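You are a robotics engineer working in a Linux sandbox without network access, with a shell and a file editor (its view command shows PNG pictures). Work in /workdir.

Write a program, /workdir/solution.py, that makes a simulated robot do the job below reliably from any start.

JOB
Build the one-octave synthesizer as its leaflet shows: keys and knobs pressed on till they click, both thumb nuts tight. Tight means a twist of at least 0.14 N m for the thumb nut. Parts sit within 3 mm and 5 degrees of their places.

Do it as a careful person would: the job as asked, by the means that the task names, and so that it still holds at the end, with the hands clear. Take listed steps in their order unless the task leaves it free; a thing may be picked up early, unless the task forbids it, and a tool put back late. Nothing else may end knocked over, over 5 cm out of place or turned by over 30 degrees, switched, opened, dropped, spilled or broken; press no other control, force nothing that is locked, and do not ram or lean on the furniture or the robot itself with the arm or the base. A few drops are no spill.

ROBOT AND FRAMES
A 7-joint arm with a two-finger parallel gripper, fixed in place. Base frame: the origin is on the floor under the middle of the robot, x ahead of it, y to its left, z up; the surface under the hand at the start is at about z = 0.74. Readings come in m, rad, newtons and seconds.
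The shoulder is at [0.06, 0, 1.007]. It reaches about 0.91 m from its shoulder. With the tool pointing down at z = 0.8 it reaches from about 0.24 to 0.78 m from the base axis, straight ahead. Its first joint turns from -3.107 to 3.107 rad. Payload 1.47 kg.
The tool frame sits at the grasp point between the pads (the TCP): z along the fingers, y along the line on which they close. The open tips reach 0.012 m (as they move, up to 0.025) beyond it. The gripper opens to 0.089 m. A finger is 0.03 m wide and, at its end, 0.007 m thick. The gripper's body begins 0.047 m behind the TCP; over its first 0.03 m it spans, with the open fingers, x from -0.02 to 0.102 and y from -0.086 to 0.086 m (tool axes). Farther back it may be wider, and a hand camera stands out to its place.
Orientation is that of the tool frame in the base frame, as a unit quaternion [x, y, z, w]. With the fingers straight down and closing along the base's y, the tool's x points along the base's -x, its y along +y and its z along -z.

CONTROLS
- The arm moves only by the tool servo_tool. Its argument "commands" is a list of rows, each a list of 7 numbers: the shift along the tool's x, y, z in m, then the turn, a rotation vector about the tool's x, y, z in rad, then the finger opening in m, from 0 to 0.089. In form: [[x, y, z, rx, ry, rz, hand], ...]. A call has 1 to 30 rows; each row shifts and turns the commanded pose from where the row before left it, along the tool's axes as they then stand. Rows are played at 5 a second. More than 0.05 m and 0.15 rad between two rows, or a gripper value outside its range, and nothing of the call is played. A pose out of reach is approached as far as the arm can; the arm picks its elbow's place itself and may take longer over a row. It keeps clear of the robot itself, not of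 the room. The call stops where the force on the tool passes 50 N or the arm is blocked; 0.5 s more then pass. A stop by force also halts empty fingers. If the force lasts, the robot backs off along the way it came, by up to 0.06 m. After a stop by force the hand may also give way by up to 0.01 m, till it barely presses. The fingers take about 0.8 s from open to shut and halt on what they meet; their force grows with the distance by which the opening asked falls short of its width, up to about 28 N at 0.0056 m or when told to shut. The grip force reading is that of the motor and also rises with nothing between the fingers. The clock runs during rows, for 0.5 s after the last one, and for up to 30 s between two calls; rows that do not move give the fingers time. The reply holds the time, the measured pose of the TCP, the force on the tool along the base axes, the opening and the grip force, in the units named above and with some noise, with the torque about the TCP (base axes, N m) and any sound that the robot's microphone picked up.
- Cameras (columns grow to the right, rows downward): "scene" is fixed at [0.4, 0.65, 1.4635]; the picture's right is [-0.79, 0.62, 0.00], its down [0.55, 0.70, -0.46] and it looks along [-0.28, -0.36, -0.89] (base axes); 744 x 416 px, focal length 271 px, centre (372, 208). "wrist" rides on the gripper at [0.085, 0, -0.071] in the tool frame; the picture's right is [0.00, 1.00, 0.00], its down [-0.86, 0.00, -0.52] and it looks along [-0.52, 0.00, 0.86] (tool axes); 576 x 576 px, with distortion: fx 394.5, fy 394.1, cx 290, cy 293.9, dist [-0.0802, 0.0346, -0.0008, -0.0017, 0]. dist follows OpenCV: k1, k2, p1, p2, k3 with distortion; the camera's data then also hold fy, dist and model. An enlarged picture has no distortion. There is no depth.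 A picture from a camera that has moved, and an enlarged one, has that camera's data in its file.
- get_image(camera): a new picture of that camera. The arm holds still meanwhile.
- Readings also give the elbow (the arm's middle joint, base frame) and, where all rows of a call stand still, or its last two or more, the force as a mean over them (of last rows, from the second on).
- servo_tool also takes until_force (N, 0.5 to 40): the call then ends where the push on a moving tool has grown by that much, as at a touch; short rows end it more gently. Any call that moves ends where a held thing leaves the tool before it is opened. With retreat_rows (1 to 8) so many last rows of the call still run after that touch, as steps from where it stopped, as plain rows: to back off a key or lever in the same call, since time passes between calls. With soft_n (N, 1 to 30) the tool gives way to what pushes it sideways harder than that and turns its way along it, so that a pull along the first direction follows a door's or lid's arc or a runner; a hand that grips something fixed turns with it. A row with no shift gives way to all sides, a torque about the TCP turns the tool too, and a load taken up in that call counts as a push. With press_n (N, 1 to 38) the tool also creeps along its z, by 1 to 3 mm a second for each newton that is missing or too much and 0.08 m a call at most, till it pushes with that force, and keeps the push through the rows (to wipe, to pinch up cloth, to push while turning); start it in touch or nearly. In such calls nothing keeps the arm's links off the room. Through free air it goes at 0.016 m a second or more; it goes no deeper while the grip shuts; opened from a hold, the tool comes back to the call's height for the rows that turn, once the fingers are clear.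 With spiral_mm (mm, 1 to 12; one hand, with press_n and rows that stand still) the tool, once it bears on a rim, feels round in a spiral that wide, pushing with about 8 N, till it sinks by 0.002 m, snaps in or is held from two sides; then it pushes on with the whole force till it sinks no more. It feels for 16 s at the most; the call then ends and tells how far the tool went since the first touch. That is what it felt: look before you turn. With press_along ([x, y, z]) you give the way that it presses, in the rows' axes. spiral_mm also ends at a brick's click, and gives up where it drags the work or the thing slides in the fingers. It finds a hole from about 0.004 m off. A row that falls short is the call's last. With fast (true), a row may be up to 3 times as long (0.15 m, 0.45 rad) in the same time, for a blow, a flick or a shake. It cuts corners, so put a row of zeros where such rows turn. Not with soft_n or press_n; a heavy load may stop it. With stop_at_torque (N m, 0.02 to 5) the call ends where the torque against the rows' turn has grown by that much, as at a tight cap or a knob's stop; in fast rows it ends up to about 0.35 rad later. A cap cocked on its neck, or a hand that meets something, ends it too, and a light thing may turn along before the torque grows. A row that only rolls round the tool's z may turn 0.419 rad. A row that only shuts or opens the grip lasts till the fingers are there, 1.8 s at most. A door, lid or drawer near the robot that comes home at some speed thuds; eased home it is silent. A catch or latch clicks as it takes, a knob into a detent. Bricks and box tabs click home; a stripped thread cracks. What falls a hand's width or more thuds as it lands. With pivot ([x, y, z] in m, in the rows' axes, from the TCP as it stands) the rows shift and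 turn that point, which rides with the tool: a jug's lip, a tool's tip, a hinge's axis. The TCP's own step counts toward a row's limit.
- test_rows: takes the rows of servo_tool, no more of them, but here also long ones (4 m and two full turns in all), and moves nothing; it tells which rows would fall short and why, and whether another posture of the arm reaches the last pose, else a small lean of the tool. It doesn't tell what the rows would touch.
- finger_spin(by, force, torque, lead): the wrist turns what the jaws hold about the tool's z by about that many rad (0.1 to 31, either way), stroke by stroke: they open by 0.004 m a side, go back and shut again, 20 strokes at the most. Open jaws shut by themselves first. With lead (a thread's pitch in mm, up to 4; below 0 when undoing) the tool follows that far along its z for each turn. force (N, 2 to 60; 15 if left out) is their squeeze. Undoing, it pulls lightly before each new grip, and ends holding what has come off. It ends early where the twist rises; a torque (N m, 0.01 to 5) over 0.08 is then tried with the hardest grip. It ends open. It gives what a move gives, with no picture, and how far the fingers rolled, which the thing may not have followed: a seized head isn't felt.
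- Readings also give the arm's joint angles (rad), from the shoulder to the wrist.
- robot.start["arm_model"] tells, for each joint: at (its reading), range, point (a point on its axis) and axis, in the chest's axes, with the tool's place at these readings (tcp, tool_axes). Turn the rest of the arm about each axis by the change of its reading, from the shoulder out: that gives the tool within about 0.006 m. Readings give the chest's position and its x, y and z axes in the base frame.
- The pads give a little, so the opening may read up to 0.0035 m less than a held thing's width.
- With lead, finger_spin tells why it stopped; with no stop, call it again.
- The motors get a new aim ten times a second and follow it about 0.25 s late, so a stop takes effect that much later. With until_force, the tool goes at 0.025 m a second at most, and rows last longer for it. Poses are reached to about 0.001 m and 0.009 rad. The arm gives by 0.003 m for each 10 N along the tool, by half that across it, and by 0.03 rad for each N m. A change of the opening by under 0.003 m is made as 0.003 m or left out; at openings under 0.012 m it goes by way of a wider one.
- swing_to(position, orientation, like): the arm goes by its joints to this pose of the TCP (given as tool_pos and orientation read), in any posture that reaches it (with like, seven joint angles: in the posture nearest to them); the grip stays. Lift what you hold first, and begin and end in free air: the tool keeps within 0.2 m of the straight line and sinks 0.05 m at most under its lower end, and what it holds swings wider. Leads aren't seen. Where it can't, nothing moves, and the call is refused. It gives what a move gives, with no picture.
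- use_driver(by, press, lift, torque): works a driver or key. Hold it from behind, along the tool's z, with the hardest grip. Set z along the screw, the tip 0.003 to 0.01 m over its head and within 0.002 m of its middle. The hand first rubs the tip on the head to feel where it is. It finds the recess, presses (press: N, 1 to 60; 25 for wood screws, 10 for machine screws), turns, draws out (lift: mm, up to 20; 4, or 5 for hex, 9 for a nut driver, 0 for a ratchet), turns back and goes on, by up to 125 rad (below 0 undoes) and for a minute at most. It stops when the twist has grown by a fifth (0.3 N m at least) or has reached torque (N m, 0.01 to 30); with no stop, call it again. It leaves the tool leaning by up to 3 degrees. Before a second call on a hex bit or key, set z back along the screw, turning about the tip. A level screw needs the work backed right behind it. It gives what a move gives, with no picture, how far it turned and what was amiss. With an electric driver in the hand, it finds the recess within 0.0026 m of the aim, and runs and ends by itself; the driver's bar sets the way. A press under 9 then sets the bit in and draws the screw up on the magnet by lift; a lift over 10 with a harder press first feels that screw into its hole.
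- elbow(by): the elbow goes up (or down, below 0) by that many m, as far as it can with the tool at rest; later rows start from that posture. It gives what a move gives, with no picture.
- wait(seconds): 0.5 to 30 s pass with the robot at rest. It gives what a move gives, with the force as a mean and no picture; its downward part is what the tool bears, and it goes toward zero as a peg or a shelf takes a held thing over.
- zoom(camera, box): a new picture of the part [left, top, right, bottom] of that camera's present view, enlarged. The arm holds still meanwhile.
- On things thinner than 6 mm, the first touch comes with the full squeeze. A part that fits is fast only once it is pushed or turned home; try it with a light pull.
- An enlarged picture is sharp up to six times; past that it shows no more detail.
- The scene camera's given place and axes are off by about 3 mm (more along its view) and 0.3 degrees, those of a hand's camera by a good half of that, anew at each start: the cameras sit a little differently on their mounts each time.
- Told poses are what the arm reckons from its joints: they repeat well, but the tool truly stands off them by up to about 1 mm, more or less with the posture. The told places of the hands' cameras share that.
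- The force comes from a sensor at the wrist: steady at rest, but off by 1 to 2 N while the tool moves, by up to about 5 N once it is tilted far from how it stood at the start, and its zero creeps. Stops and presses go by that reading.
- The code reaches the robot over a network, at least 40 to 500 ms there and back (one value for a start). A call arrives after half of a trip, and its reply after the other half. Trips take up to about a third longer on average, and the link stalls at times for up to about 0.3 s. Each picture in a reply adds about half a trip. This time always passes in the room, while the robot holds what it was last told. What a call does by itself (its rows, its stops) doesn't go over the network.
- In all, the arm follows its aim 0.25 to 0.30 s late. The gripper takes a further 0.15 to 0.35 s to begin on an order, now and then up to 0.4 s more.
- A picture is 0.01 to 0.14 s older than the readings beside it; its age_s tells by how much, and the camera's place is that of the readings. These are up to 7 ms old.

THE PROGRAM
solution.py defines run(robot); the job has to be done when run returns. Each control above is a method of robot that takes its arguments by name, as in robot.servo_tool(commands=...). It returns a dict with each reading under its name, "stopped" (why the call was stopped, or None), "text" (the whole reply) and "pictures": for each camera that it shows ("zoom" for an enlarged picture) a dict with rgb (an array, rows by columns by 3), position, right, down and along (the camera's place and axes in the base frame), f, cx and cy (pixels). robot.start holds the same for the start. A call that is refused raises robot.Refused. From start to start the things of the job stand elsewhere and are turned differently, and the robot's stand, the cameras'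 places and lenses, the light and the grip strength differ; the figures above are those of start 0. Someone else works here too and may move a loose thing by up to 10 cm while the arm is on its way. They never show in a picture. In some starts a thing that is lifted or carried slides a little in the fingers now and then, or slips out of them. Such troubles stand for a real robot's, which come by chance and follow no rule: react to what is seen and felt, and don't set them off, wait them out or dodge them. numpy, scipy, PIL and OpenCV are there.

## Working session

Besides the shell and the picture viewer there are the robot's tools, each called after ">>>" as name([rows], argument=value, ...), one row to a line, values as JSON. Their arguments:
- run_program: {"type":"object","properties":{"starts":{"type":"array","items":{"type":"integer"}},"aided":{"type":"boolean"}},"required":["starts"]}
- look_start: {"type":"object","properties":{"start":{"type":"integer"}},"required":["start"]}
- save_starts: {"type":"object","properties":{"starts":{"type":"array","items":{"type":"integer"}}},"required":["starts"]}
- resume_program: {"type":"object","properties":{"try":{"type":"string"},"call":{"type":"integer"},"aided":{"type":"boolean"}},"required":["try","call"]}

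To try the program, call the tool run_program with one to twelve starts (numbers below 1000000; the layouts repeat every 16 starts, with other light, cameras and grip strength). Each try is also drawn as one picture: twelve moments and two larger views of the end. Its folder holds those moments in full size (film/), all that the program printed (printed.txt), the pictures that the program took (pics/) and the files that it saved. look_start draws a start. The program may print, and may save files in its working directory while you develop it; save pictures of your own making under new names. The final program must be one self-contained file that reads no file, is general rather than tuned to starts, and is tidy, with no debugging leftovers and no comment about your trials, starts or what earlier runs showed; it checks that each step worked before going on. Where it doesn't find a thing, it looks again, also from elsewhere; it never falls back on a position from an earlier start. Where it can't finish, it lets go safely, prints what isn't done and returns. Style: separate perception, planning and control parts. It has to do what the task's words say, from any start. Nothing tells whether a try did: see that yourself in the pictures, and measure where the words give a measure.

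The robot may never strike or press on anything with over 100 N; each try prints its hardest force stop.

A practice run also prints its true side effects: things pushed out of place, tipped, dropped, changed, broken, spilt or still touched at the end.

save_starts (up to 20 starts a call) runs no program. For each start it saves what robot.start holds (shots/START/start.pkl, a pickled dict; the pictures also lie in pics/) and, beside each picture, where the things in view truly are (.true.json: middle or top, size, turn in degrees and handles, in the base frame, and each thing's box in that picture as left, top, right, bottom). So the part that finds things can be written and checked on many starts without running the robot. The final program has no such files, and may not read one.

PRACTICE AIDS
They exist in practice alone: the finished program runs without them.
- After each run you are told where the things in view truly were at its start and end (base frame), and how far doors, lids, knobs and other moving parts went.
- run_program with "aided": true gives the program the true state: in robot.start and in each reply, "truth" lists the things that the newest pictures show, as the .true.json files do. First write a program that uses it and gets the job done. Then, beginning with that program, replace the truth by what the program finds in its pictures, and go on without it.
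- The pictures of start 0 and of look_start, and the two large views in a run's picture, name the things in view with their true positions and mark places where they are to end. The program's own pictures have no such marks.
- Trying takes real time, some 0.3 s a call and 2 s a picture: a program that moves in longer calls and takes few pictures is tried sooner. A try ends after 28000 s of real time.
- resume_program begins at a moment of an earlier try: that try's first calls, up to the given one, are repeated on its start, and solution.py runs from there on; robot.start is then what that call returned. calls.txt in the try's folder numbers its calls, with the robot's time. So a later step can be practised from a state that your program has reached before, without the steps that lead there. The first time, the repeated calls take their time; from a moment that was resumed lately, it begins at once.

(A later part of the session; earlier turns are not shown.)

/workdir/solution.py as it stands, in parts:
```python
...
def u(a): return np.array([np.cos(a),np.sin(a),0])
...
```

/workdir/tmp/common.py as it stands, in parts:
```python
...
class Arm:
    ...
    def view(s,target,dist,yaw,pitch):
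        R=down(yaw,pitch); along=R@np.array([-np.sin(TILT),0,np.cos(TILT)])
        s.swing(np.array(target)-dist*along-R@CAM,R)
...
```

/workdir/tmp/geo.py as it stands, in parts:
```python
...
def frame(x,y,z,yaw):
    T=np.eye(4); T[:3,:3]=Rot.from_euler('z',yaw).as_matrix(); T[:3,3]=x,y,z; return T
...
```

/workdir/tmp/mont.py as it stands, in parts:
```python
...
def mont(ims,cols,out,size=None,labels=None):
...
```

View /workdir/tmp/m.png

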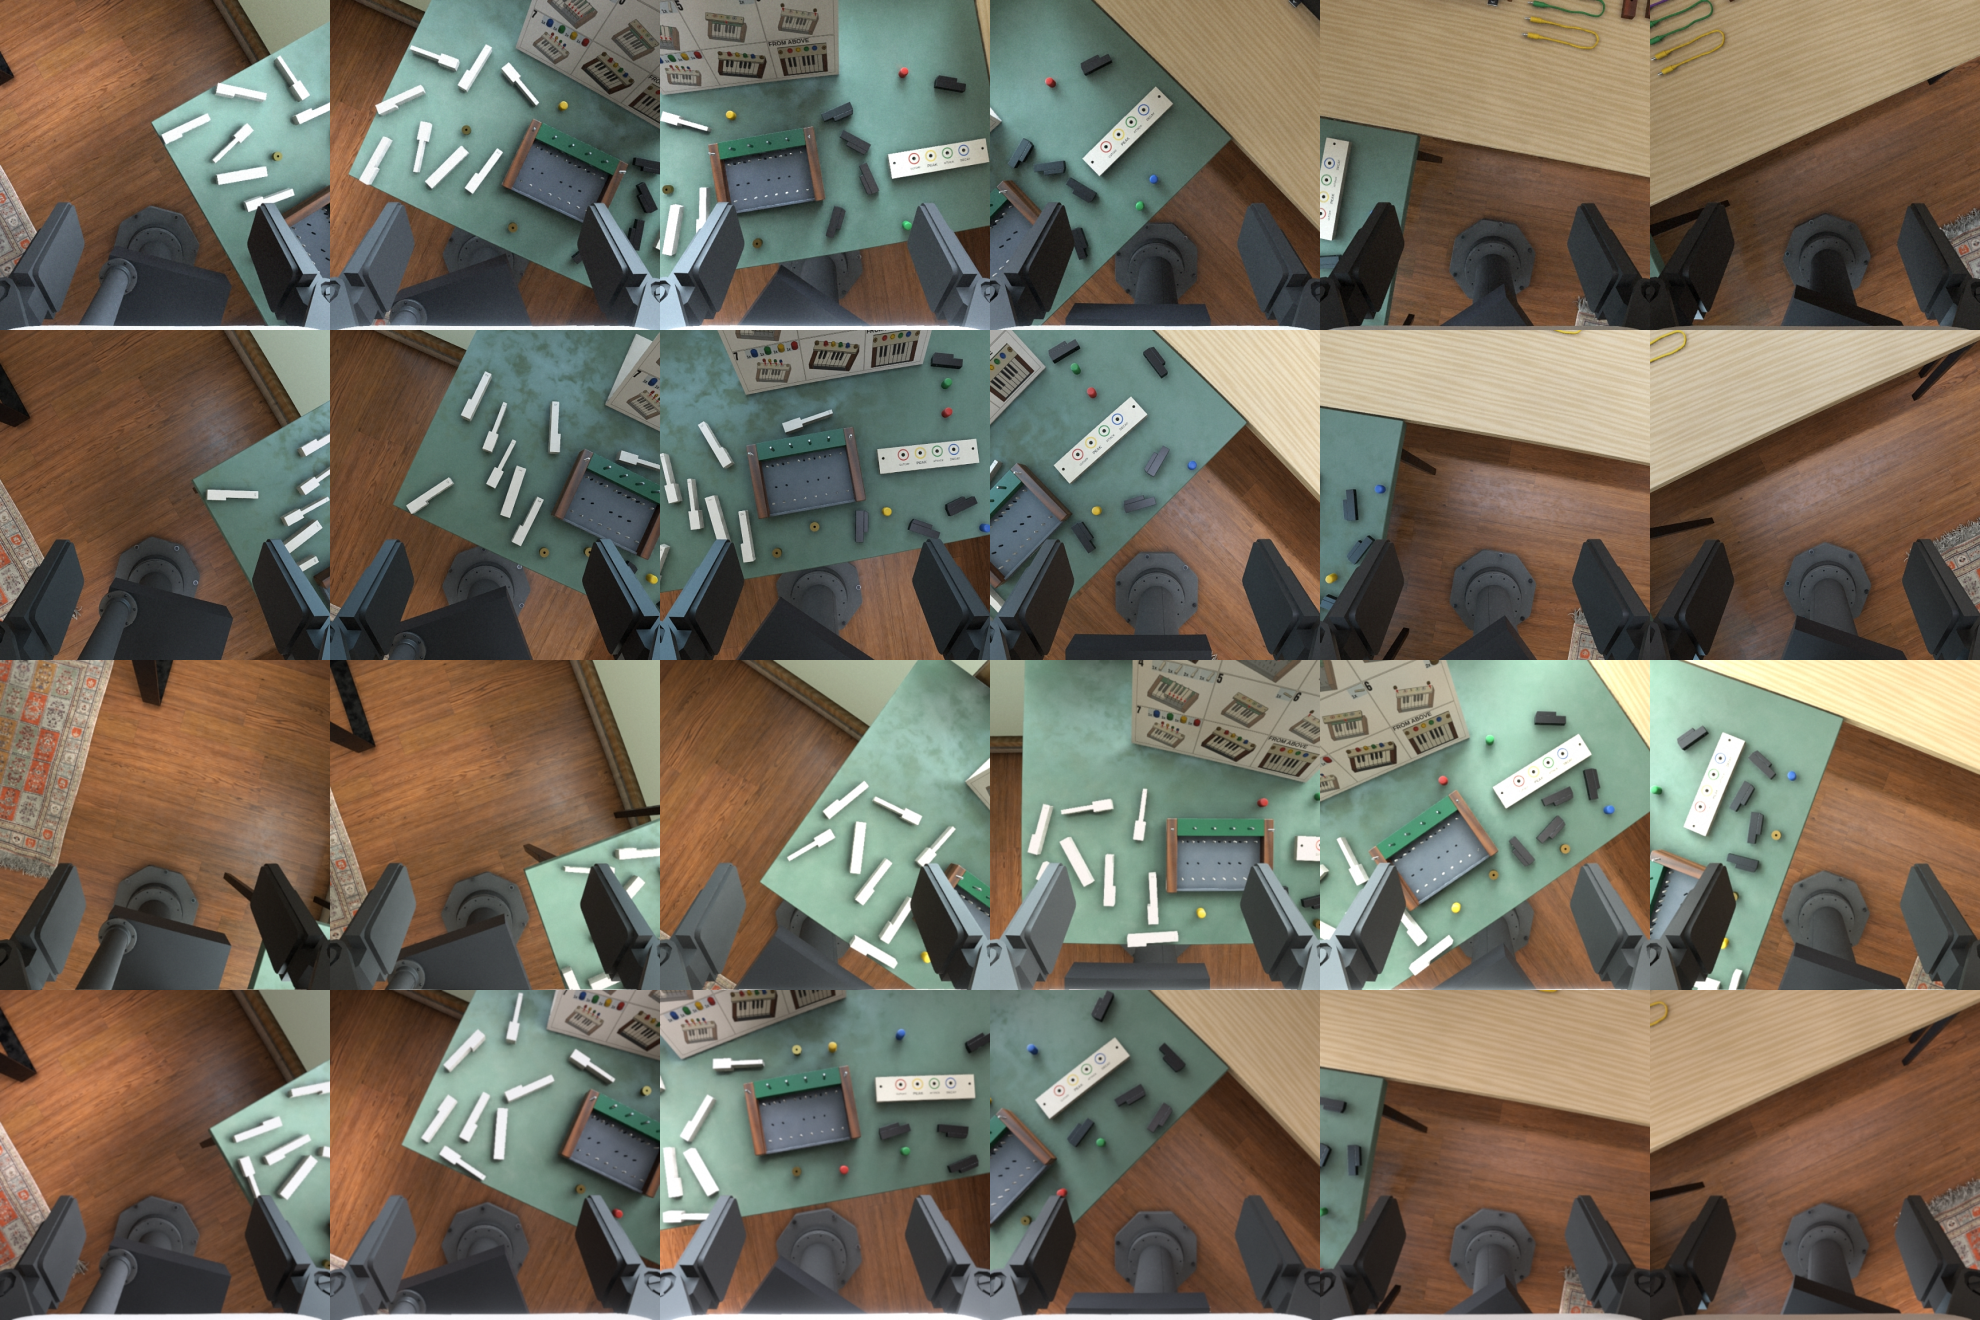

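```bash
mkdir -p /workdir/src && cd /workdir && cat > src/a_geometry.py <<'EOF'
"""Builds the one-octave synthesizer from the parts that lie on the table.

The file has five parts: geometry, the kit, perception, planning and control; the job itself comes last.
Poses are 4 x 4 matrices in the base frame. Lengths are in metres, except in the drawings of shapes (mm).
"""
from dataclasses import dataclass, replace
from itertools import product

import cv2
import numpy as np
from scipy import ndimage
from scipy.spatial.transform import Rotation

# ======================================================================================================
# Geometry
# ======================================================================================================

MM = 0.001
DEG = np.pi / 180
TABLE_Z = 0.7402
UP = np.array([0.0, 0.0, 1.0])


def shift(x=0.0, y=0.0, z=0.0):
    pose = np.eye(4)
    pose[:3, 3] = x, y, z
    return pose


def turn(x=0.0, y=0.0, z=0.0):
    """The pose that turns by the rotation vector (x, y, z)."""
    pose = np.eye(4)
    pose[:3, :3] = cv2.Rodrigues(np.array([x, y, z], float))[0]
    return pose


def nudge(twist):
    return shift(*twist[:3]) @ turn(*twist[3:])


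def inverse(pose):
    result = np.eye(4)
    result[:3, :3] = pose[:3, :3].T
    result[:3, 3] = -pose[:3, 3] @ pose[:3, :3]
    return result


def transform(pose, points):
    return np.asarray(points) @ pose[:3, :3].T + pose[:3, 3]


def difference(start, end):
    """The shift and the rotation vector that lead from one pose to another, in the axes of the first."""
    step = inverse(start) @ end
    return np.r_[step[:3, 3], Rotation.from_matrix(step[:3, :3]).as_rotvec()]


def gap(start, end):
    """The distance and the angle between two poses."""
    twist = difference(start, end)
    return np.linalg.norm(twist[:3]), np.linalg.norm(twist[3:])


def heading(vector):
    return np.arctan2(vector[1], vector[0])


def wrap(angle):
    return (angle + np.pi) % (2 * np.pi) - np.pi


def unit(vectors):
    return vectors / (np.linalg.norm(vectors, axis=-1, keepdims=True) + 1e-12)


class Solid:
    """A convex body between a lower and an upper outline, both counter-clockwise seen from above."""

    def __init__(self, lower, upper, z0, z1, rounded=False):
        n = len(lower)
        low, high = np.c_[lower, np.full(n, z0)] * MM, np.c_[upper, np.full(n, z1)] * MM
        sides = unit(np.cross(np.roll(low, -1, 0) - low, high - low))
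        self.corners = np.vstack([low, high])
        self.normals = np.vstack([sides, -UP, UP])
        self.offsets = np.r_[(sides * low).sum(1), -z0 * MM, z1 * MM]
        self.edges = []
        for i in range(n):
            j = (i + 1) % n
            self.edges += [(low[i], low[j], sides[i], -UP, False), (high[i], high[j], sides[i], UP, False),
                           (low[j], high[j], sides[i], sides[j], rounded)]

    def distance(self, points):
        """How far the points are outside the farthest face; negative inside."""
        return (points @ self.normals.T - self.offsets).max(-1)

    def hides(self, points, eye):
        """Tells for each point whether its line of sight passes through the solid."""
        outside = points @ self.normals.T - self.offsets + 0.1 * MM
        rate = (eye - points) @ self.normals.T
        crossing = -outside / np.where(np.abs(rate) < 1e-12, 1e-12, rate)
        enter = np.where(rate < 0, crossing, 0).max(1)
        leave = np.where(rate >= 0, crossing, 1).min(1)
        return np.maximum(enter, 0) < leave


def rectangle(x0, x1, y0, y1):
    return np.array([[x0, y0], [x1, y0], [x1, y1], [x0, y1]], float)


def box(x0, x1, y0, y1, z0, z1):
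    return Solid(rectangle(x0, x1, y0, y1), rectangle(x0, x1, y0, y1), z0, z1)


def cylinder(x, y, radius, z0, z1, top_radius=None):
    angles = np.linspace(0, 2 * np.pi, 24 if radius > 3 else 12, endpoint=False)
    circle = np.c_[np.cos(angles), np.sin(angles)]
    return Solid([x, y] + radius * circle, [x, y] + (top_radius or radius) * circle, z0, z1, rounded=True)


class Shape:
    """Solids, and circles drawn on them, with points along all edges that a camera can see."""

    def __init__(self, solids, circles=(), spacing=2.0):
        self.solids = solids
        self.corners = np.vstack([solid.corners for solid in solids])
        self.low, self.high = self.corners.min(0), self.corners.max(0)
        self.centre = (self.low + self.high) / 2
        samples = []
        for solid in solids:
            own = np.vstack([self._sample(*edge, spacing * MM) for edge in solid.edges])
            for other in solids:
                if other is not solid:
                    own = own[other.distance(own[:, :3]) > 0.01 * MM]
            samples.append(own)
        for x, y, z, radius in circles:
            for start, end, _, normal, _ in cylinder(x, y, radius, z - 1, z).edges[1::3]:
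                samples.append(self._sample(start, end, normal, normal, False, spacing * MM))
        samples = np.vstack(samples)
        self.points, self.tangents, self.face_a, self.face_b = np.split(samples[:, :12], 4, axis=1)
        self.rounded = samples[:, 12] > 0

    @staticmethod
    def _sample(start, end, face_a, face_b, rounded, spacing):
        count = max(1, round(np.linalg.norm(end - start) / spacing))
        points = start + np.outer((np.arange(count) + 0.5) / count, end - start)
        return np.c_[points, np.tile(np.r_[unit(end - start), face_a, face_b, rounded], (count, 1))]


@dataclass(eq=False)
class Thing:
    """A shape at a place."""
    kind: str
    shape: Shape
    pose: np.ndarray

    @property
    def centre(self):
        return transform(self.pose, self.shape.centre)

    @property
    def corners(self):
        return transform(self.pose, self.shape.corners)

    @property
    def upright(self):
        return self.pose[2, 2] > 0.97

    def at(self, pose):
        return replace(self, pose=pose)

    def distance(self, points):
        local = transform(inverse(self.pose), points)
        return np.min([solid.distance(local) for solid in self.shape.solids], axis=0)


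EOF
cat > src/b_kit.py <<'EOF'
# ======================================================================================================
# The kit. In the case's frame x runs to the right along the keyboard and y to the back, with the origin
# on the table under the middle of the rear row of pins. A part's origin is the middle of its underside.
# ======================================================================================================

KEY_PITCH = 23.5
BLACK_X = [(i - 3) * KEY_PITCH for i in (0, 1, 3, 4, 5)]
WHITE_X = [(i - 3.5) * KEY_PITCH for i in range(8)]
WHITE_ORDER = ["CF key", "DGA key", "EB key", "CF key", "DGA key", "DGA key", "EB key", "END key"]
KNOB_X = {"red knob": -60, "yellow knob": -20, "green knob": 20, "blue knob": 60}
STUD_X = [-106.5, 106.5]


def white_key(tail_left, tail_right):
    return Shape([box(-11.25, 11.25, -57.25, -15.7, 0, 18), box(tail_left, tail_right, -15.7, 57.25, 0, 18)])


def black_key():
    cap = Solid(rectangle(-6, 6, -35.75, 13.3), rectangle(-5.2, 5.2, -31.75, 13.3), 18, 28)
    return Shape([box(-6, 6, -35.75, 35.75, 0, 18), cap])


def knob():
    return Shape([cylinder(0, 0, 9.4, 0, 16), cylinder(0, 0, 9.4, 16, 18, top_radius=7.4)])


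def panel():
    rings = [(x, 9, 12, radius) for x in KNOB_X.values() for radius in (4, 10.5, 13)]
    return Shape([box(-117.5, 117.5, -28, 28, 0, 12)], rings + [(x, 6, 12, 3.1) for x in STUD_X], spacing=3)


def case():
    walls = [box(-117.5, -95.5, -109.5, 50.5, 0, 35), box(95.5, 117.5, -109.5, 50.5, 0, 35),
             box(-95.4, 95.4, 14, 50.5, 0, 35), box(-95.4, 95.4, -109.5, -104.5, 0, 22),
             box(-95.4, 95.4, -104.5, 14, 0, 16)]
    pins = [cylinder(x, y, 2, 16, 25) for xs, ys in ((WHITE_X, (0, -83)), (BLACK_X, (0, -48)))
            for x in xs for y in ys]
    posts = [cylinder(x, 30, 3, 35, 58) for x in KNOB_X.values()] + [cylinder(x, 27, 2.5, 35, 57) for x in STUD_X]
    return Shape(walls + pins + posts, spacing=3)


SHAPES = {"case": case(), "panel": panel(), "black key": black_key(), "CF key": white_key(-11.25, 4.75),
          "DGA key": white_key(-4.75, 4.75), "EB key": white_key(-4.75, 11.25),
          "END key": Shape([box(-11.25, 11.25, -57.25, 57.25, 0, 18)]),
          "thumb nut": Shape([cylinder(0, 0, 10.3, 0, 15)], [(0, 0, 15, 2.7)]),
          **{kind: knob() for kind in KNOB_X}}


def lying(kind, x, y, rotation):
    """A thing of this kind that rests on the table, turned so, with its centre over (x, y)."""
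    thing = Thing(kind, SHAPES[kind], rotation)
    centre = thing.centre
    return thing.at(shift(x - centre[0], y - centre[1], TABLE_Z - thing.corners[:, 2].min()) @ rotation)


EOF
cat > src/c_view.py <<'EOF'
# ======================================================================================================
# Perception
# ======================================================================================================

class View:
    """A picture with its camera. `mount` corrects the camera's told place, in the camera's own axes."""

    def __init__(self, picture, mount):
        self.rgb = picture["rgb"]
        self.size = np.array(self.rgb.shape[1::-1])
        axes = np.array([picture["right"], picture["down"], picture["along"]]).T
        self.told = shift(*picture["position"])
        self.told[:3, :3] = Rotation.from_matrix(axes).as_matrix()
        self.pose = self.told @ mount
        self.focal = np.array([picture["f"], picture.get("fy", picture["f"])])
        self.middle = np.array([picture["cx"], picture["cy"]])
        self.distortion = np.array(picture.get("dist", np.zeros(5)), float)

    @property
    def eye(self):
        return self.pose[:3, 3]

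    def project(self, points):
        local = (np.asarray(points) - self.eye) @ self.pose[:3, :3]
        depth = np.maximum(local[..., 2], 0.005)
        x, y = local[..., 0] / depth, local[..., 1] / depth
        k1, k2, p1, p2, _ = self.distortion
        square = np.minimum(x * x + y * y, 2.0)
        gain = 1 + k1 * square + k2 * square ** 2
        return np.stack([x * gain + 2 * p1 * x * y + p2 * (square + 2 * x * x),
                         y * gain + 2 * p2 * x * y + p1 * (square + 2 * y * y)], -1) * self.focal + self.middle

    def locate(self, pixels, z):
        """The points at height z that these pixels show."""
        matrix = np.array([[self.focal[0], 0, self.middle[0]], [0, self.focal[1], self.middle[1]], [0, 0, 1]])
        flat = cv2.undistortPoints(np.array(pixels, float).reshape(-1, 1, 2), matrix, self.distortion)[:, 0]
        rays = np.c_[flat, np.ones(len(flat))] @ self.pose[:3, :3].T
        return self.eye + rays * (z - self.eye[2]) / np.minimum(rays[:, 2:], -1e-3)

    def silhouette(self, things):
        mask = np.zeros(self.rgb.shape[:2], np.uint8)
        for thing in things:
            for solid in thing.shape.solids:
                pixels = self.project(transform(thing.pose, solid.corners))
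                cv2.fillConvexPoly(mask, cv2.convexHull(np.int32(np.round(pixels * 16))), 1, shift=4)
        return mask > 0


EOF
cat > tmp/colours.py <<'EOF'
import sys,pickle,glob,numpy as np,cv2
exec(open('src/a_geometry.py').read()+open('src/b_kit.py').read()+open('src/c_view.py').read())
sys.path.insert(0,'tmp'); from mont import mont
ims=[]
for s,idx in ((16,(1,2)),(18,(2,3)),(20,(3,4)),(23,(2,3))):
    log=pickle.load(open(f'runs/012_start{s}/log.pkl','rb'))
    for i in idx:
        rgb=cv2.GaussianBlur(log[i]['pic']['rgb'].astype(np.float32),(0,0),1.0)+8
        L=np.log(rgb); a=L[...,1]-L[...,0]; b=L[...,1]-L[...,2]
        tab=(a>0.1)&(b>0); tab[340:]=0
        print(s,i,np.percentile(a[tab],[2,50,98]).round(2),np.percentile(b[tab],[2,50,98]).round(2),np.percentile(rgb[...,1][tab],[2,50,98]).round(0))
        ims.append(cv2.applyColorMap(np.uint8(np.clip((a+0.1)/0.7,0,1)*255),cv2.COLORMAP_TURBO)[:440,:,::-1])
mont(ims,4,'tmp/m.png',490)
EOF
python3 tmp/colours.py
```

```text
16 1 [0.14 0.24 0.57] [0.02 0.05 0.18] [ 68. 154. 200.]
16 2 [0.16 0.24 0.56] [0.03 0.06 0.18] [ 74. 137. 195.]
18 2 [0.17 0.25 0.47] [0.   0.05 0.1 ] [ 69. 118. 139.]
18 3 [0.18 0.25 0.38] [0.01 0.04 0.08] [ 77. 139. 156.]
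20 3 [0.15 0.21 0.62] [0.07 0.12 0.29] [ 98. 158. 189.]
20 4 [0.15 0.21 0.6 ] [0.08 0.12 0.25] [105. 177. 235.]
23 2 [0.13 0.18 0.52] [0.03 0.09 0.17] [ 62. 132. 210.]
23 3 [0.13 0.18 0.22] [0.03 0.08 0.12] [ 60. 122. 151.]
```

View /workdir/tmp/m.png

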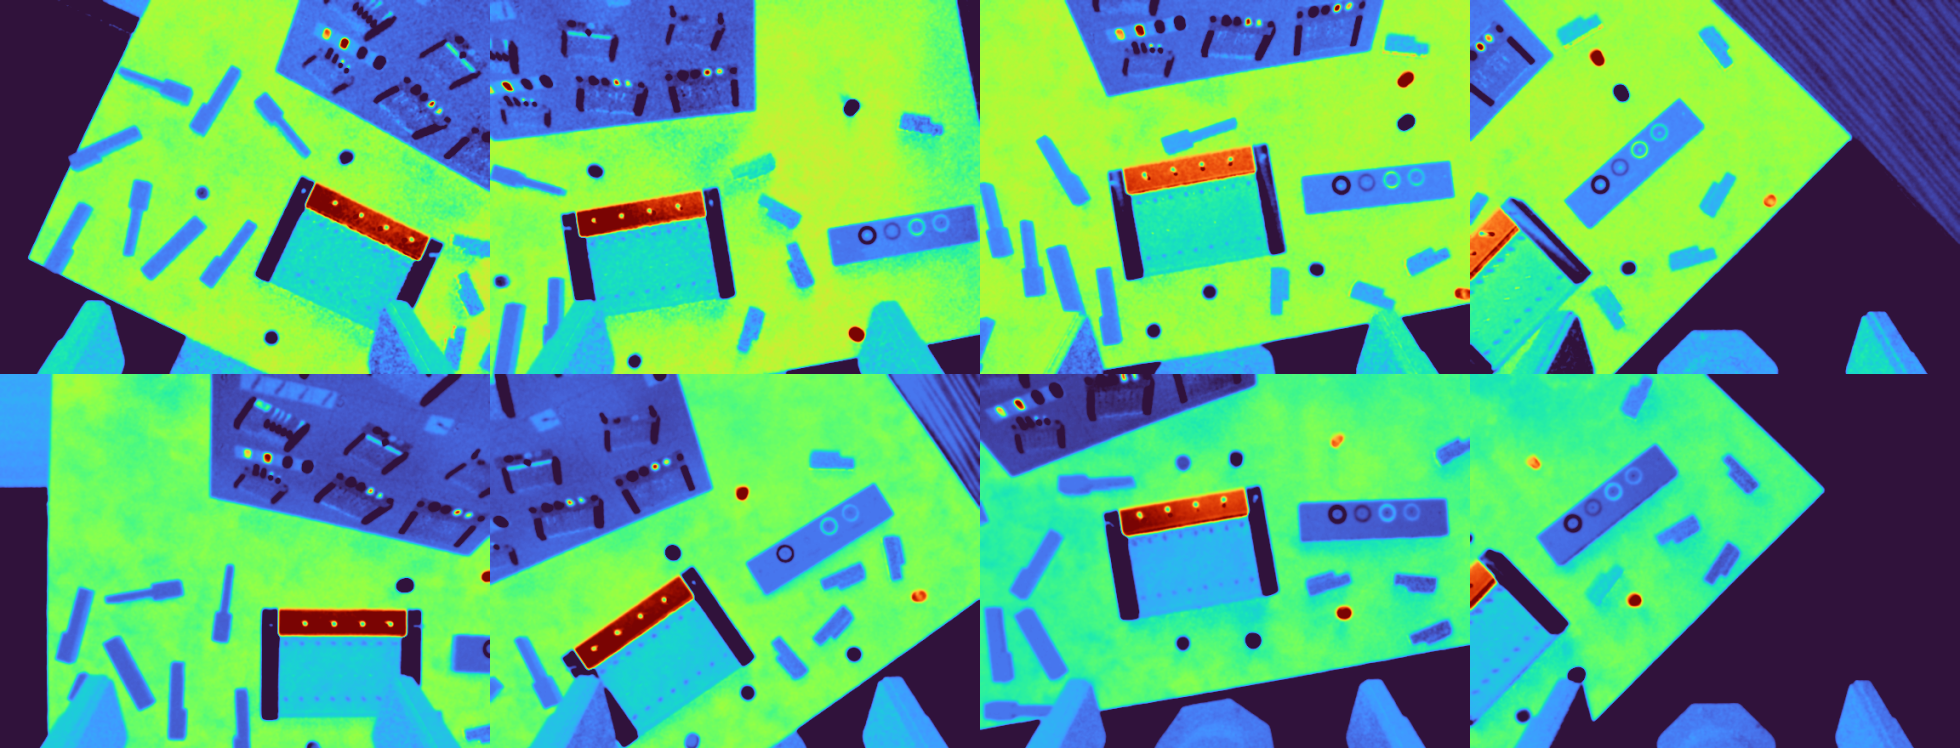

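```bash
cd /workdir && cat > tmp/colours.py <<'EOF'
import sys,pickle,glob,numpy as np,cv2
exec(open('src/a_geometry.py').read()+open('src/b_kit.py').read()+open('src/c_view.py').read())
sys.path.insert(0,'tmp'); from mont import mont
S=600; im=np.full((S,S*2,3),255,np.uint8)
def P(a,b,k=0,sc=500): return (int(S*k+S/2+a*sc),int(S/2-b*sc))
col={'black':(0,0,0),'white':(255,0,255),'thumb':(200,120,0),'knob':(0,200,200)}
pts=[]
for s in range(16,24):
    log=pickle.load(open(f'runs/012_start{s}/log.pkl','rb'))
    for l in log:
        v=View(l['pic'],np.eye(4))
        rgb=cv2.GaussianBlur(v.rgb.astype(np.float32),(0,0),1.2)+8
        L=np.log(rgb); a=L[...,1]-L[...,0]; b=L[...,1]-L[...,2]
        tab=(a>0.12)&(b>0)&(a<0.4); tab[340:]=0
        if tab.mean()<0.1: continue
        a=a-np.median(a[tab]); b=b-np.median(b[tab]); tab=cv2.erode(np.uint8(tab),np.ones((7,7)))>0
        w=cv2.GaussianBlur(np.float32(tab),(0,0),25)+1e-6; loc=cv2.GaussianBlur(np.float32(tab)*L[...,1],(0,0),25)/w
        c=L[...,1]-loc
        ys,xs=np.nonzero(tab)
        for k in np.random.randint(len(ys),size=600):
            cv2.circle(im,P(a[ys[k],xs[k]],b[ys[k],xs[k]]),1,(0,200,0),-1); cv2.circle(im,P(a[ys[k],xs[k]]+b[ys[k],xs[k]],c[ys[k],xs[k]]/2,1),1,(0,200,0),-1)
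        for t in l['r']['truth']:
            p=np.array(t['centre']); p[2]=t['foot_top_z'][1]; u=v.project(p)
            if not(5<u[0]<570 and 5<u[1]<340): continue
            n=t['name'].split()[0]
            for dx,dy in ((0,0),(3,0),(0,3),(-3,0),(0,-3)) if n!='white' else ((0,0),):
                x,y=int(u[0])+dx,int(u[1])+dy
                pts.append((a[y,x],b[y,x],c[y,x],col.get(n,(255,0,0))))
for a,b,c,k in pts:
    cv2.circle(im,P(a,b),2,k,-1); cv2.circle(im,P(a+b,c/2,1),2,k,-1)
for k in (0,1):
    for t in np.arange(-0.5,0.51,0.1):
        cv2.line(im,P(t,-0.01,k),P(t,0.01,k),(0,0,255)); cv2.line(im,P(-0.01,t,k),P(0.01,t,k),(0,0,255))
cv2.imwrite('tmp/m.png',im[:,:,::-1])
EOF
python3 tmp/colours.py
```

```text
(no output)
```

View /workdir/tmp/m.png

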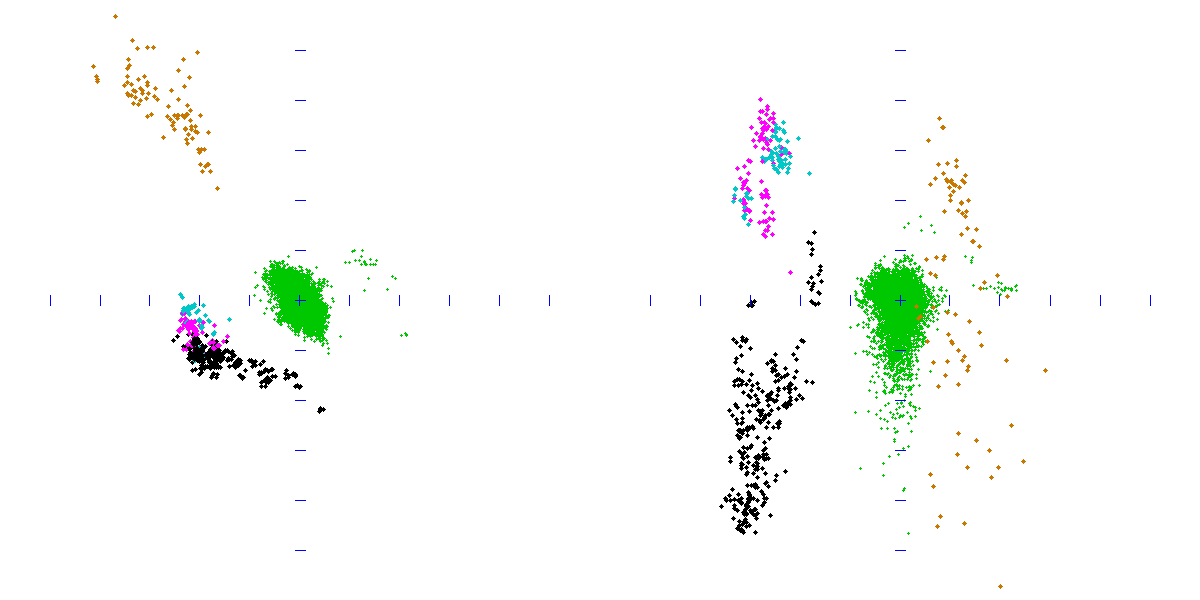

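```bash
cd /workdir && python3 - <<'EOF'
s=open('src/a_geometry.py').read()
s=s.replace("from dataclasses import dataclass, replace\n","from dataclasses import dataclass, replace\nfrom functools import cached_property\n").replace("from scipy import ndimage\n","from scipy import ndimage\nfrom scipy.optimize import least_squares\n")
open('src/a_geometry.py','w').write(s)
s=open('src/c_view.py').read()
s=s.replace('''    def __init__(self, picture, mount):
        self.rgb = picture["rgb"]
''','''    def __init__(self, picture, mount, hand=None):
        self.rgb = picture["rgb"]
        self.hand = hand
''')
s=s.rstrip()+'''

    @cached_property
    def smooth(self):
        return cv2.GaussianBlur(self.rgb.astype(np.float32), (0, 0), 0.8)

    @cached_property
    def tint(self):
        """How much greener and how much warmer than the table each pixel is, whatever the light on it."""
        red, green, blue = np.log(cv2.GaussianBlur(self.smooth, (0, 0), 0.8) + 4).transpose(2, 0, 1)
        tint = np.dstack([2 * green - red - blue, red - blue])
        greenish = (np.abs(tint[..., 0] - 0.35) < 0.2) & (np.abs(tint[..., 1] + 0.15) < 0.3)
        return tint - (np.median(tint[greenish], axis=0) if greenish.mean() > 0.03 else (0.32, -0.14))

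    @cached_property
    def bare(self):
        """The pixels that have the colour of the table."""
        return np.linalg.norm(self.tint / (0.13, 0.33), axis=2) < 1

    @cached_property
    def clear(self):
        """The pixels that the hand leaves free."""
        return ~grow(self.silhouette([self.hand] if self.hand else []), 5)


def grow(mask, pixels):
    kernel = cv2.getStructuringElement(cv2.MORPH_ELLIPSE, (2 * pixels + 1, 2 * pixels + 1))
    return cv2.dilate(np.uint8(mask), kernel) > 0


def shrink(mask, pixels):
    return ~grow(~mask, pixels)


class Edges:
    """The edges of a thing that a view should show, each with the picture's contrast across it."""

    def __init__(self, view, thing, others, span):
        shape = thing.shape
        sight = unit(transform(inverse(thing.pose), view.eye) - shape.points)
        facing_a, facing_b = (sight * shape.face_a).sum(1), (sight * shape.face_b).sum(1)
        outline = facing_a * facing_b < 0
        index = np.nonzero(outline | ((facing_a > 0) & ~shape.rounded))[0]
        points = transform(thing.pose, shape.points[index])
        pixels = view.project(points)
        seen = ((pixels > 4) & (pixels < view.size - 5)).all(1)
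        seen[seen] = view.clear[tuple(np.int32(pixels[seen]).T[::-1])]
        for blocker in (thing, *others):
            into = inverse(blocker.pose)
            for solid in blocker.shape.solids:
                seen[seen] = ~solid.hides(transform(into, points[seen]), transform(into, view.eye))
        index = index[seen]
        self.own, self.points, self.pixels = shape.points[index], points[seen], pixels[seen]
        self.outline = outline[index] | ((shape.face_a * shape.face_b).sum(1)[index] > 0.999)
        along = unit(view.project(transform(thing.pose, self.own + 0.1 * MM * shape.tangents[index])) - self.pixels)
        self.across = along[:, ::-1] * (-1, 1)
        self.rate = np.stack([((view.project(self.points + 0.1 * MM * axis) - self.pixels) * self.across).sum(1)
                              for axis in np.eye(3)], 1) / (0.1 * MM)
        self.offsets = np.arange(-span, span + 0.25, 0.5)
        self.contrast = self._contrast(view, along) if len(index) else np.zeros((0, len(self.offsets)))

    def _contrast(self, view, along):
        steps = np.r_[self.offsets[0] - 0.5, self.offsets, self.offsets[-1] + 0.5]
        line = self.pixels[:, None] + steps[:, None] * self.across[:, None]
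        colours = np.mean([cv2.remap(view.smooth, np.float32(line + side * along[:, None]), None, cv2.INTER_LINEAR,
                                     borderMode=cv2.BORDER_REPLICATE) for side in (-1.5, 0, 1.5)], axis=0)
        return np.linalg.norm(colours[:, 2:] - colours[:, :-2], axis=2)

    def sensitivity(self, frame):
        """By how many pixels each edge moves for a shift along, or a turn about, each axis of the frame."""
        axes = frame[:3, :3]
        return np.c_[self.rate @ axes, np.cross(self.points - frame[:3, 3], self.rate) @ axes]

    def ridges(self):
        """The strength, 0 to 1, of the contrast wherever it peaks."""
        peaks = self.contrast >= ndimage.maximum_filter1d(self.contrast, 5, axis=1)
        peaks[:, [0, -1]] = False
        return peaks * self.contrast ** 2 / (self.contrast ** 2 + 5.0 ** 2)

    def nearest(self, tolerance):
        """The offset and the strength of the best contrast peak near each edge."""
        ridges = self.ridges()
        merit = ridges * np.sqrt(self.contrast) * np.exp(-0.5 * (self.offsets / tolerance) ** 2)
        rows, best = np.arange(len(merit)), np.clip(merit.argmax(1), 1, len(self.offsets) - 2)
        left, top, right = (self.contrast[rows, best + i] for i in (-1, 0, 1))
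        between = np.clip(0.5 * (left - right) / np.minimum(left - 2 * top + right, -1e-6), -1, 1)
        offset = self.offsets[best] + 0.5 * between
        return offset, ridges[rows, best] / (1 + (offset / tolerance) ** 2) ** 2


@dataclass
class Fit:
    thing: Thing
    support: float  # the share of its outline that the picture confirms


def best_twist(view, thing, frame, reach, others):
    """Searches the whole reach, along the three freest axes, for the twist that puts most edges on contrast."""
    leverage = Edges(view, thing, others, 1).sensitivity(frame)
    if len(leverage) < 6:
        return np.zeros(6)
    extent = np.percentile(np.abs(leverage), 90, axis=0) * reach
    edges = Edges(view, thing, others, int(min(np.linalg.norm(extent) + 4, 120)))
    counts = np.where(extent >= np.sort(extent)[-3], np.clip(np.ceil(extent / 1.5), 0, 14), 0).astype(int)
    grid = np.stack(np.meshgrid(*[np.arange(-n, n + 1) / max(n, 1) for n in counts]), -1).reshape(-1, 6)
    blur = max(1.2, 0.6 * (extent / np.maximum(counts, 1))[counts > 0].max(initial=0))
    some = slice(None, None, 1 + len(leverage) // 200)
    merit = np.minimum(1, 5 * blur * ndimage.gaussian_filter1d(edges.ridges()[some], 2 * blur, axis=1))
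    merit *= np.where(edges.outline[some], 1, 0.5)[:, None]
    columns = np.float32(grid * reach) @ np.float32(2 * leverage[some].T) + len(edges.offsets) / 2
    columns = np.clip(np.int32(columns), 0, len(edges.offsets) - 1)
    score = merit[np.arange(len(merit)), columns].mean(1) - 0.02 * (grid ** 2).sum(1)
    return grid[score.argmax()] * reach


def fit(view, thing, frame, reach, others=()):
    """Moves the thing onto its edges in the picture, by about `reach` at most along and about the frame's axes."""
    reach = np.asarray(reach, float)
    twist = best_twist(view, thing, frame, reach, others)

    def moved():
        return thing.at(frame @ nudge(twist) @ inverse(frame) @ thing.pose)

    for tolerance in (3.0, 2.0, 1.2, 1.2):
        edges = Edges(view, moved(), others, 6)
        if edges.outline.sum() < 6:
            return Fit(thing, 0.0)
        offset, weight = edges.nearest(tolerance)
        rates = edges.sensitivity(shift(*frame[:3, :3] @ twist[:3]) @ frame) * reach
        trust = weight * min(1, 100 / len(weight))
        share = np.divide(twist, reach, out=np.zeros(6), where=reach > 0)
        twist = twist + reach * np.linalg.solve(rates.T @ (rates * trust[:, None]) + 4 * np.eye(6),
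                                                rates.T @ (trust * offset) - 4 * share)
    return Fit(moved(), float(np.mean(weight[edges.outline] > 0.2)))


def fit_on_table(view, thing, distance, angle, others=()):
    angle = 0 if thing.kind in ROUND and thing.upright else angle
    return fit(view, thing, shift(*thing.centre), [distance, distance, 0, 0, 0, angle], others)


'''
open('src/c_view.py','w').write(s)
s=open('src/b_kit.py').read()
s=s.replace('''STUD_X = [-106.5, 106.5]
''','''STUD_X = [-106.5, 106.5]
ROUND = ["thumb nut", *KNOB_X]
''')
s+='''def tip_length(opening):
    """How far the finger tips reach beyond the TCP."""
    return np.interp(opening / MM, [0, 12, 22, 35, 56, 72, 89], [24.3, 25.2, 25.3, 24.6, 21.9, 17.9, 12.5]) * MM


@cache
def hand_shape(opening):
    """The hand in the tool's frame, for an opening in whole millimetres."""
    tip, inner = tip_length(opening * MM) / MM, opening / 2
    elbow = 53 + 0.375 * opening
    solids = [box(-22, 32, -52, 52, -150, -47), box(-55, -22, -19, 19, -118, -76), box(32, 100, -15, 15, -105, -62),
              box(100, 112, -15, 15, -105, -72), cylinder(0, 0, 46, -260, -130)]
    for side in (-1, 1):
        def outline(half_width, near, far):
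            return rectangle(-half_width, half_width, *sorted([side * near, side * far]))

        solids += [Solid(outline(15, inner, inner + 7), outline(15, inner, inner + 7), tip - 13, tip),
                   Solid(outline(15, inner, inner + 18), outline(15, inner, inner + 13.5), tip - 36, tip - 13),
                   Solid(outline(18, 15, elbow), outline(18, inner + 1, inner + 19), -45, tip - 36),
                   Solid(outline(18, 15, elbow), outline(18, 15, elbow), -68, -45)]
    return Shape(solids, spacing=5)


def hand(pose, opening):
    return Thing("hand", hand_shape(round(opening / MM)), pose)


'''
open('src/b_kit.py','w').write(s)
s=open('src/a_geometry.py').read()
s=s.replace("import cached_property","import cache, cached_property")
open('src/a_geometry.py','w').write(s)
EOF
cat > tmp/dev.py <<'EOF'
import sys,pickle,glob,json,time,os
sys.path.insert(0,'/workdir/tmp'); from mont import mont
SRC=''.join(open(f).read() for f in sorted(glob.glob('/workdir/src/[a-y]_*.py')))
open('/workdir/tmp/whole.py','w').write(SRC)
from whole import *
import whole
np.set_printoptions(precision=3,suppress=True,linewidth=200)
CAMT=np.eye(4); CAMT[:3,3]=0.085,0,-0.071; CAMT[:3,:3]=np.array([[0,1,0],[-0.8551,0,-0.5184],[-0.5184,0,0.8551]]).T
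def draw(v,things,scale=1,im=None,col=(255,0,255),others=None):
    if im is None: im=cv2.resize(v.rgb,None,fx=scale,fy=scale,interpolation=cv2.INTER_CUBIC)
    for t in things:
        e=Edges(v,t,[o for o in things if o is not t] if others is None else others,4)
        if len(e.pixels)==0: continue
        off,w=e.nearest(1.2)
        for u,k in zip((e.pixels+0.5)*scale-0.5,w):
            cv2.circle(im,(int(round(u[0])),int(round(u[1]))),0 if scale<1.5 else 1,col if k>0.2 else (255,128,0),-1)
    return im
EOF
cat > tmp/t1.py <<'EOF'
from dev import *
M=nudge([0.00285,0.00118,-0.00326,-0.003,-0.002,0])
l9=pickle.load(open('runs/009_start0/log.pkl','rb')); l10=pickle.load(open('runs/010_start0/log.pkl','rb')); l12=pickle.load(open('runs/012_start16/log.pkl','rb'))
print([l['tag'] for l in l9])
ims=[]
for l,w,m in ((l10[1],0.056,M),(l10[6],0.0207,M),(l9[2],0.012,M),(l12[2],0.089,np.eye(4))):
    v=View(l['pic'],m); tool=v.told@inverse(CAMT); h=hand(tool,w)
    im=v.rgb.copy(); s=v.silhouette([h]); im=np.uint8(255*(im/255)**0.6); im[s&~shrink(s,1)]=(255,0,255); ims.append(im)
mont(ims,4,'tmp/m.png',490)
EOF
python3 tmp/t1.py
```

```text
['pre', 'held', 'hover', 'in', 'after', 'pre', 'held', 'hover', 'in', 'after', 'pressed']
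```

View /workdir/tmp/m.png

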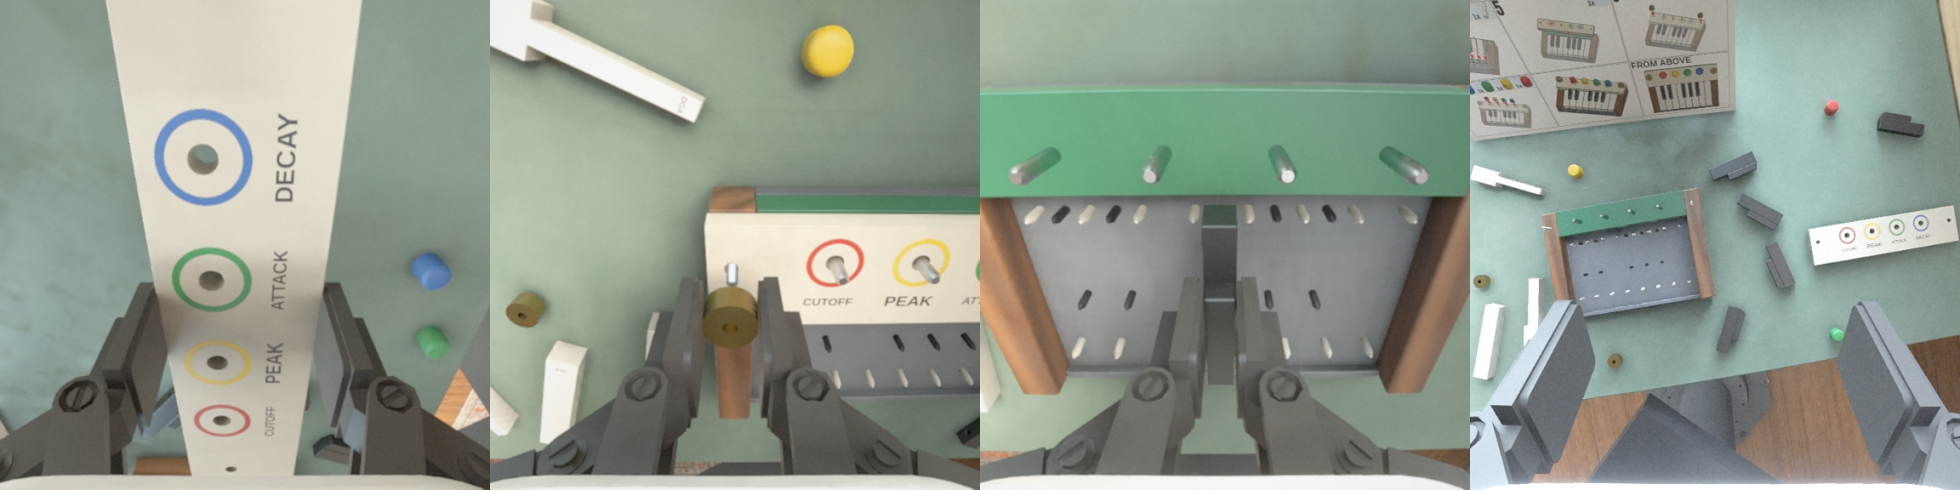

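```bash
cd /workdir && python3 - <<'EOF'
s=open('src/c_view.py').read()
s=s.replace('''                pixels = self.project(transform(thing.pose, solid.corners))
                cv2.fillConvexPoly(mask, cv2.convexHull(np.int32(np.round(pixels * 16))), 1, shift=4)
''','''                corners = transform(thing.pose, solid.corners)
                if ((corners - self.eye) @ self.pose[:3, 2] > 0.01).all():
                    cv2.fillConvexPoly(mask, cv2.convexHull(np.int32(self.project(corners) * 16)), 1, shift=4)
''')
open('src/c_view.py','w').write(s)
s=open('src/b_kit.py').read()
s=s.replace('''    solids = [box(-22, 32, -52, 52, -150, -47), box(-55, -22, -19, 19, -118, -76), box(32, 100, -15, 15, -105, -62),
              box(100, 112, -15, 15, -105, -72), cylinder(0, 0, 46, -260, -130)]
''','''    solids = [box(-22, 32, -52, 52, -75, -47), box(-22, 32, -52, 52, -150, -75), cylinder(0, 0, 46, -260, -130),
              box(-55, -22, -19, 19, -118, -76), box(32, 100, -15, 15, -105, -62), box(100, 112, -15, 15, -105, -72)]
''')
open('src/b_kit.py','w').write(s)
EOF
python3 tmp/t1.py
```

```text
['pre', 'held', 'hover', 'in', 'after', 'pre', 'held', 'hover', 'in', 'after', 'pressed']
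```

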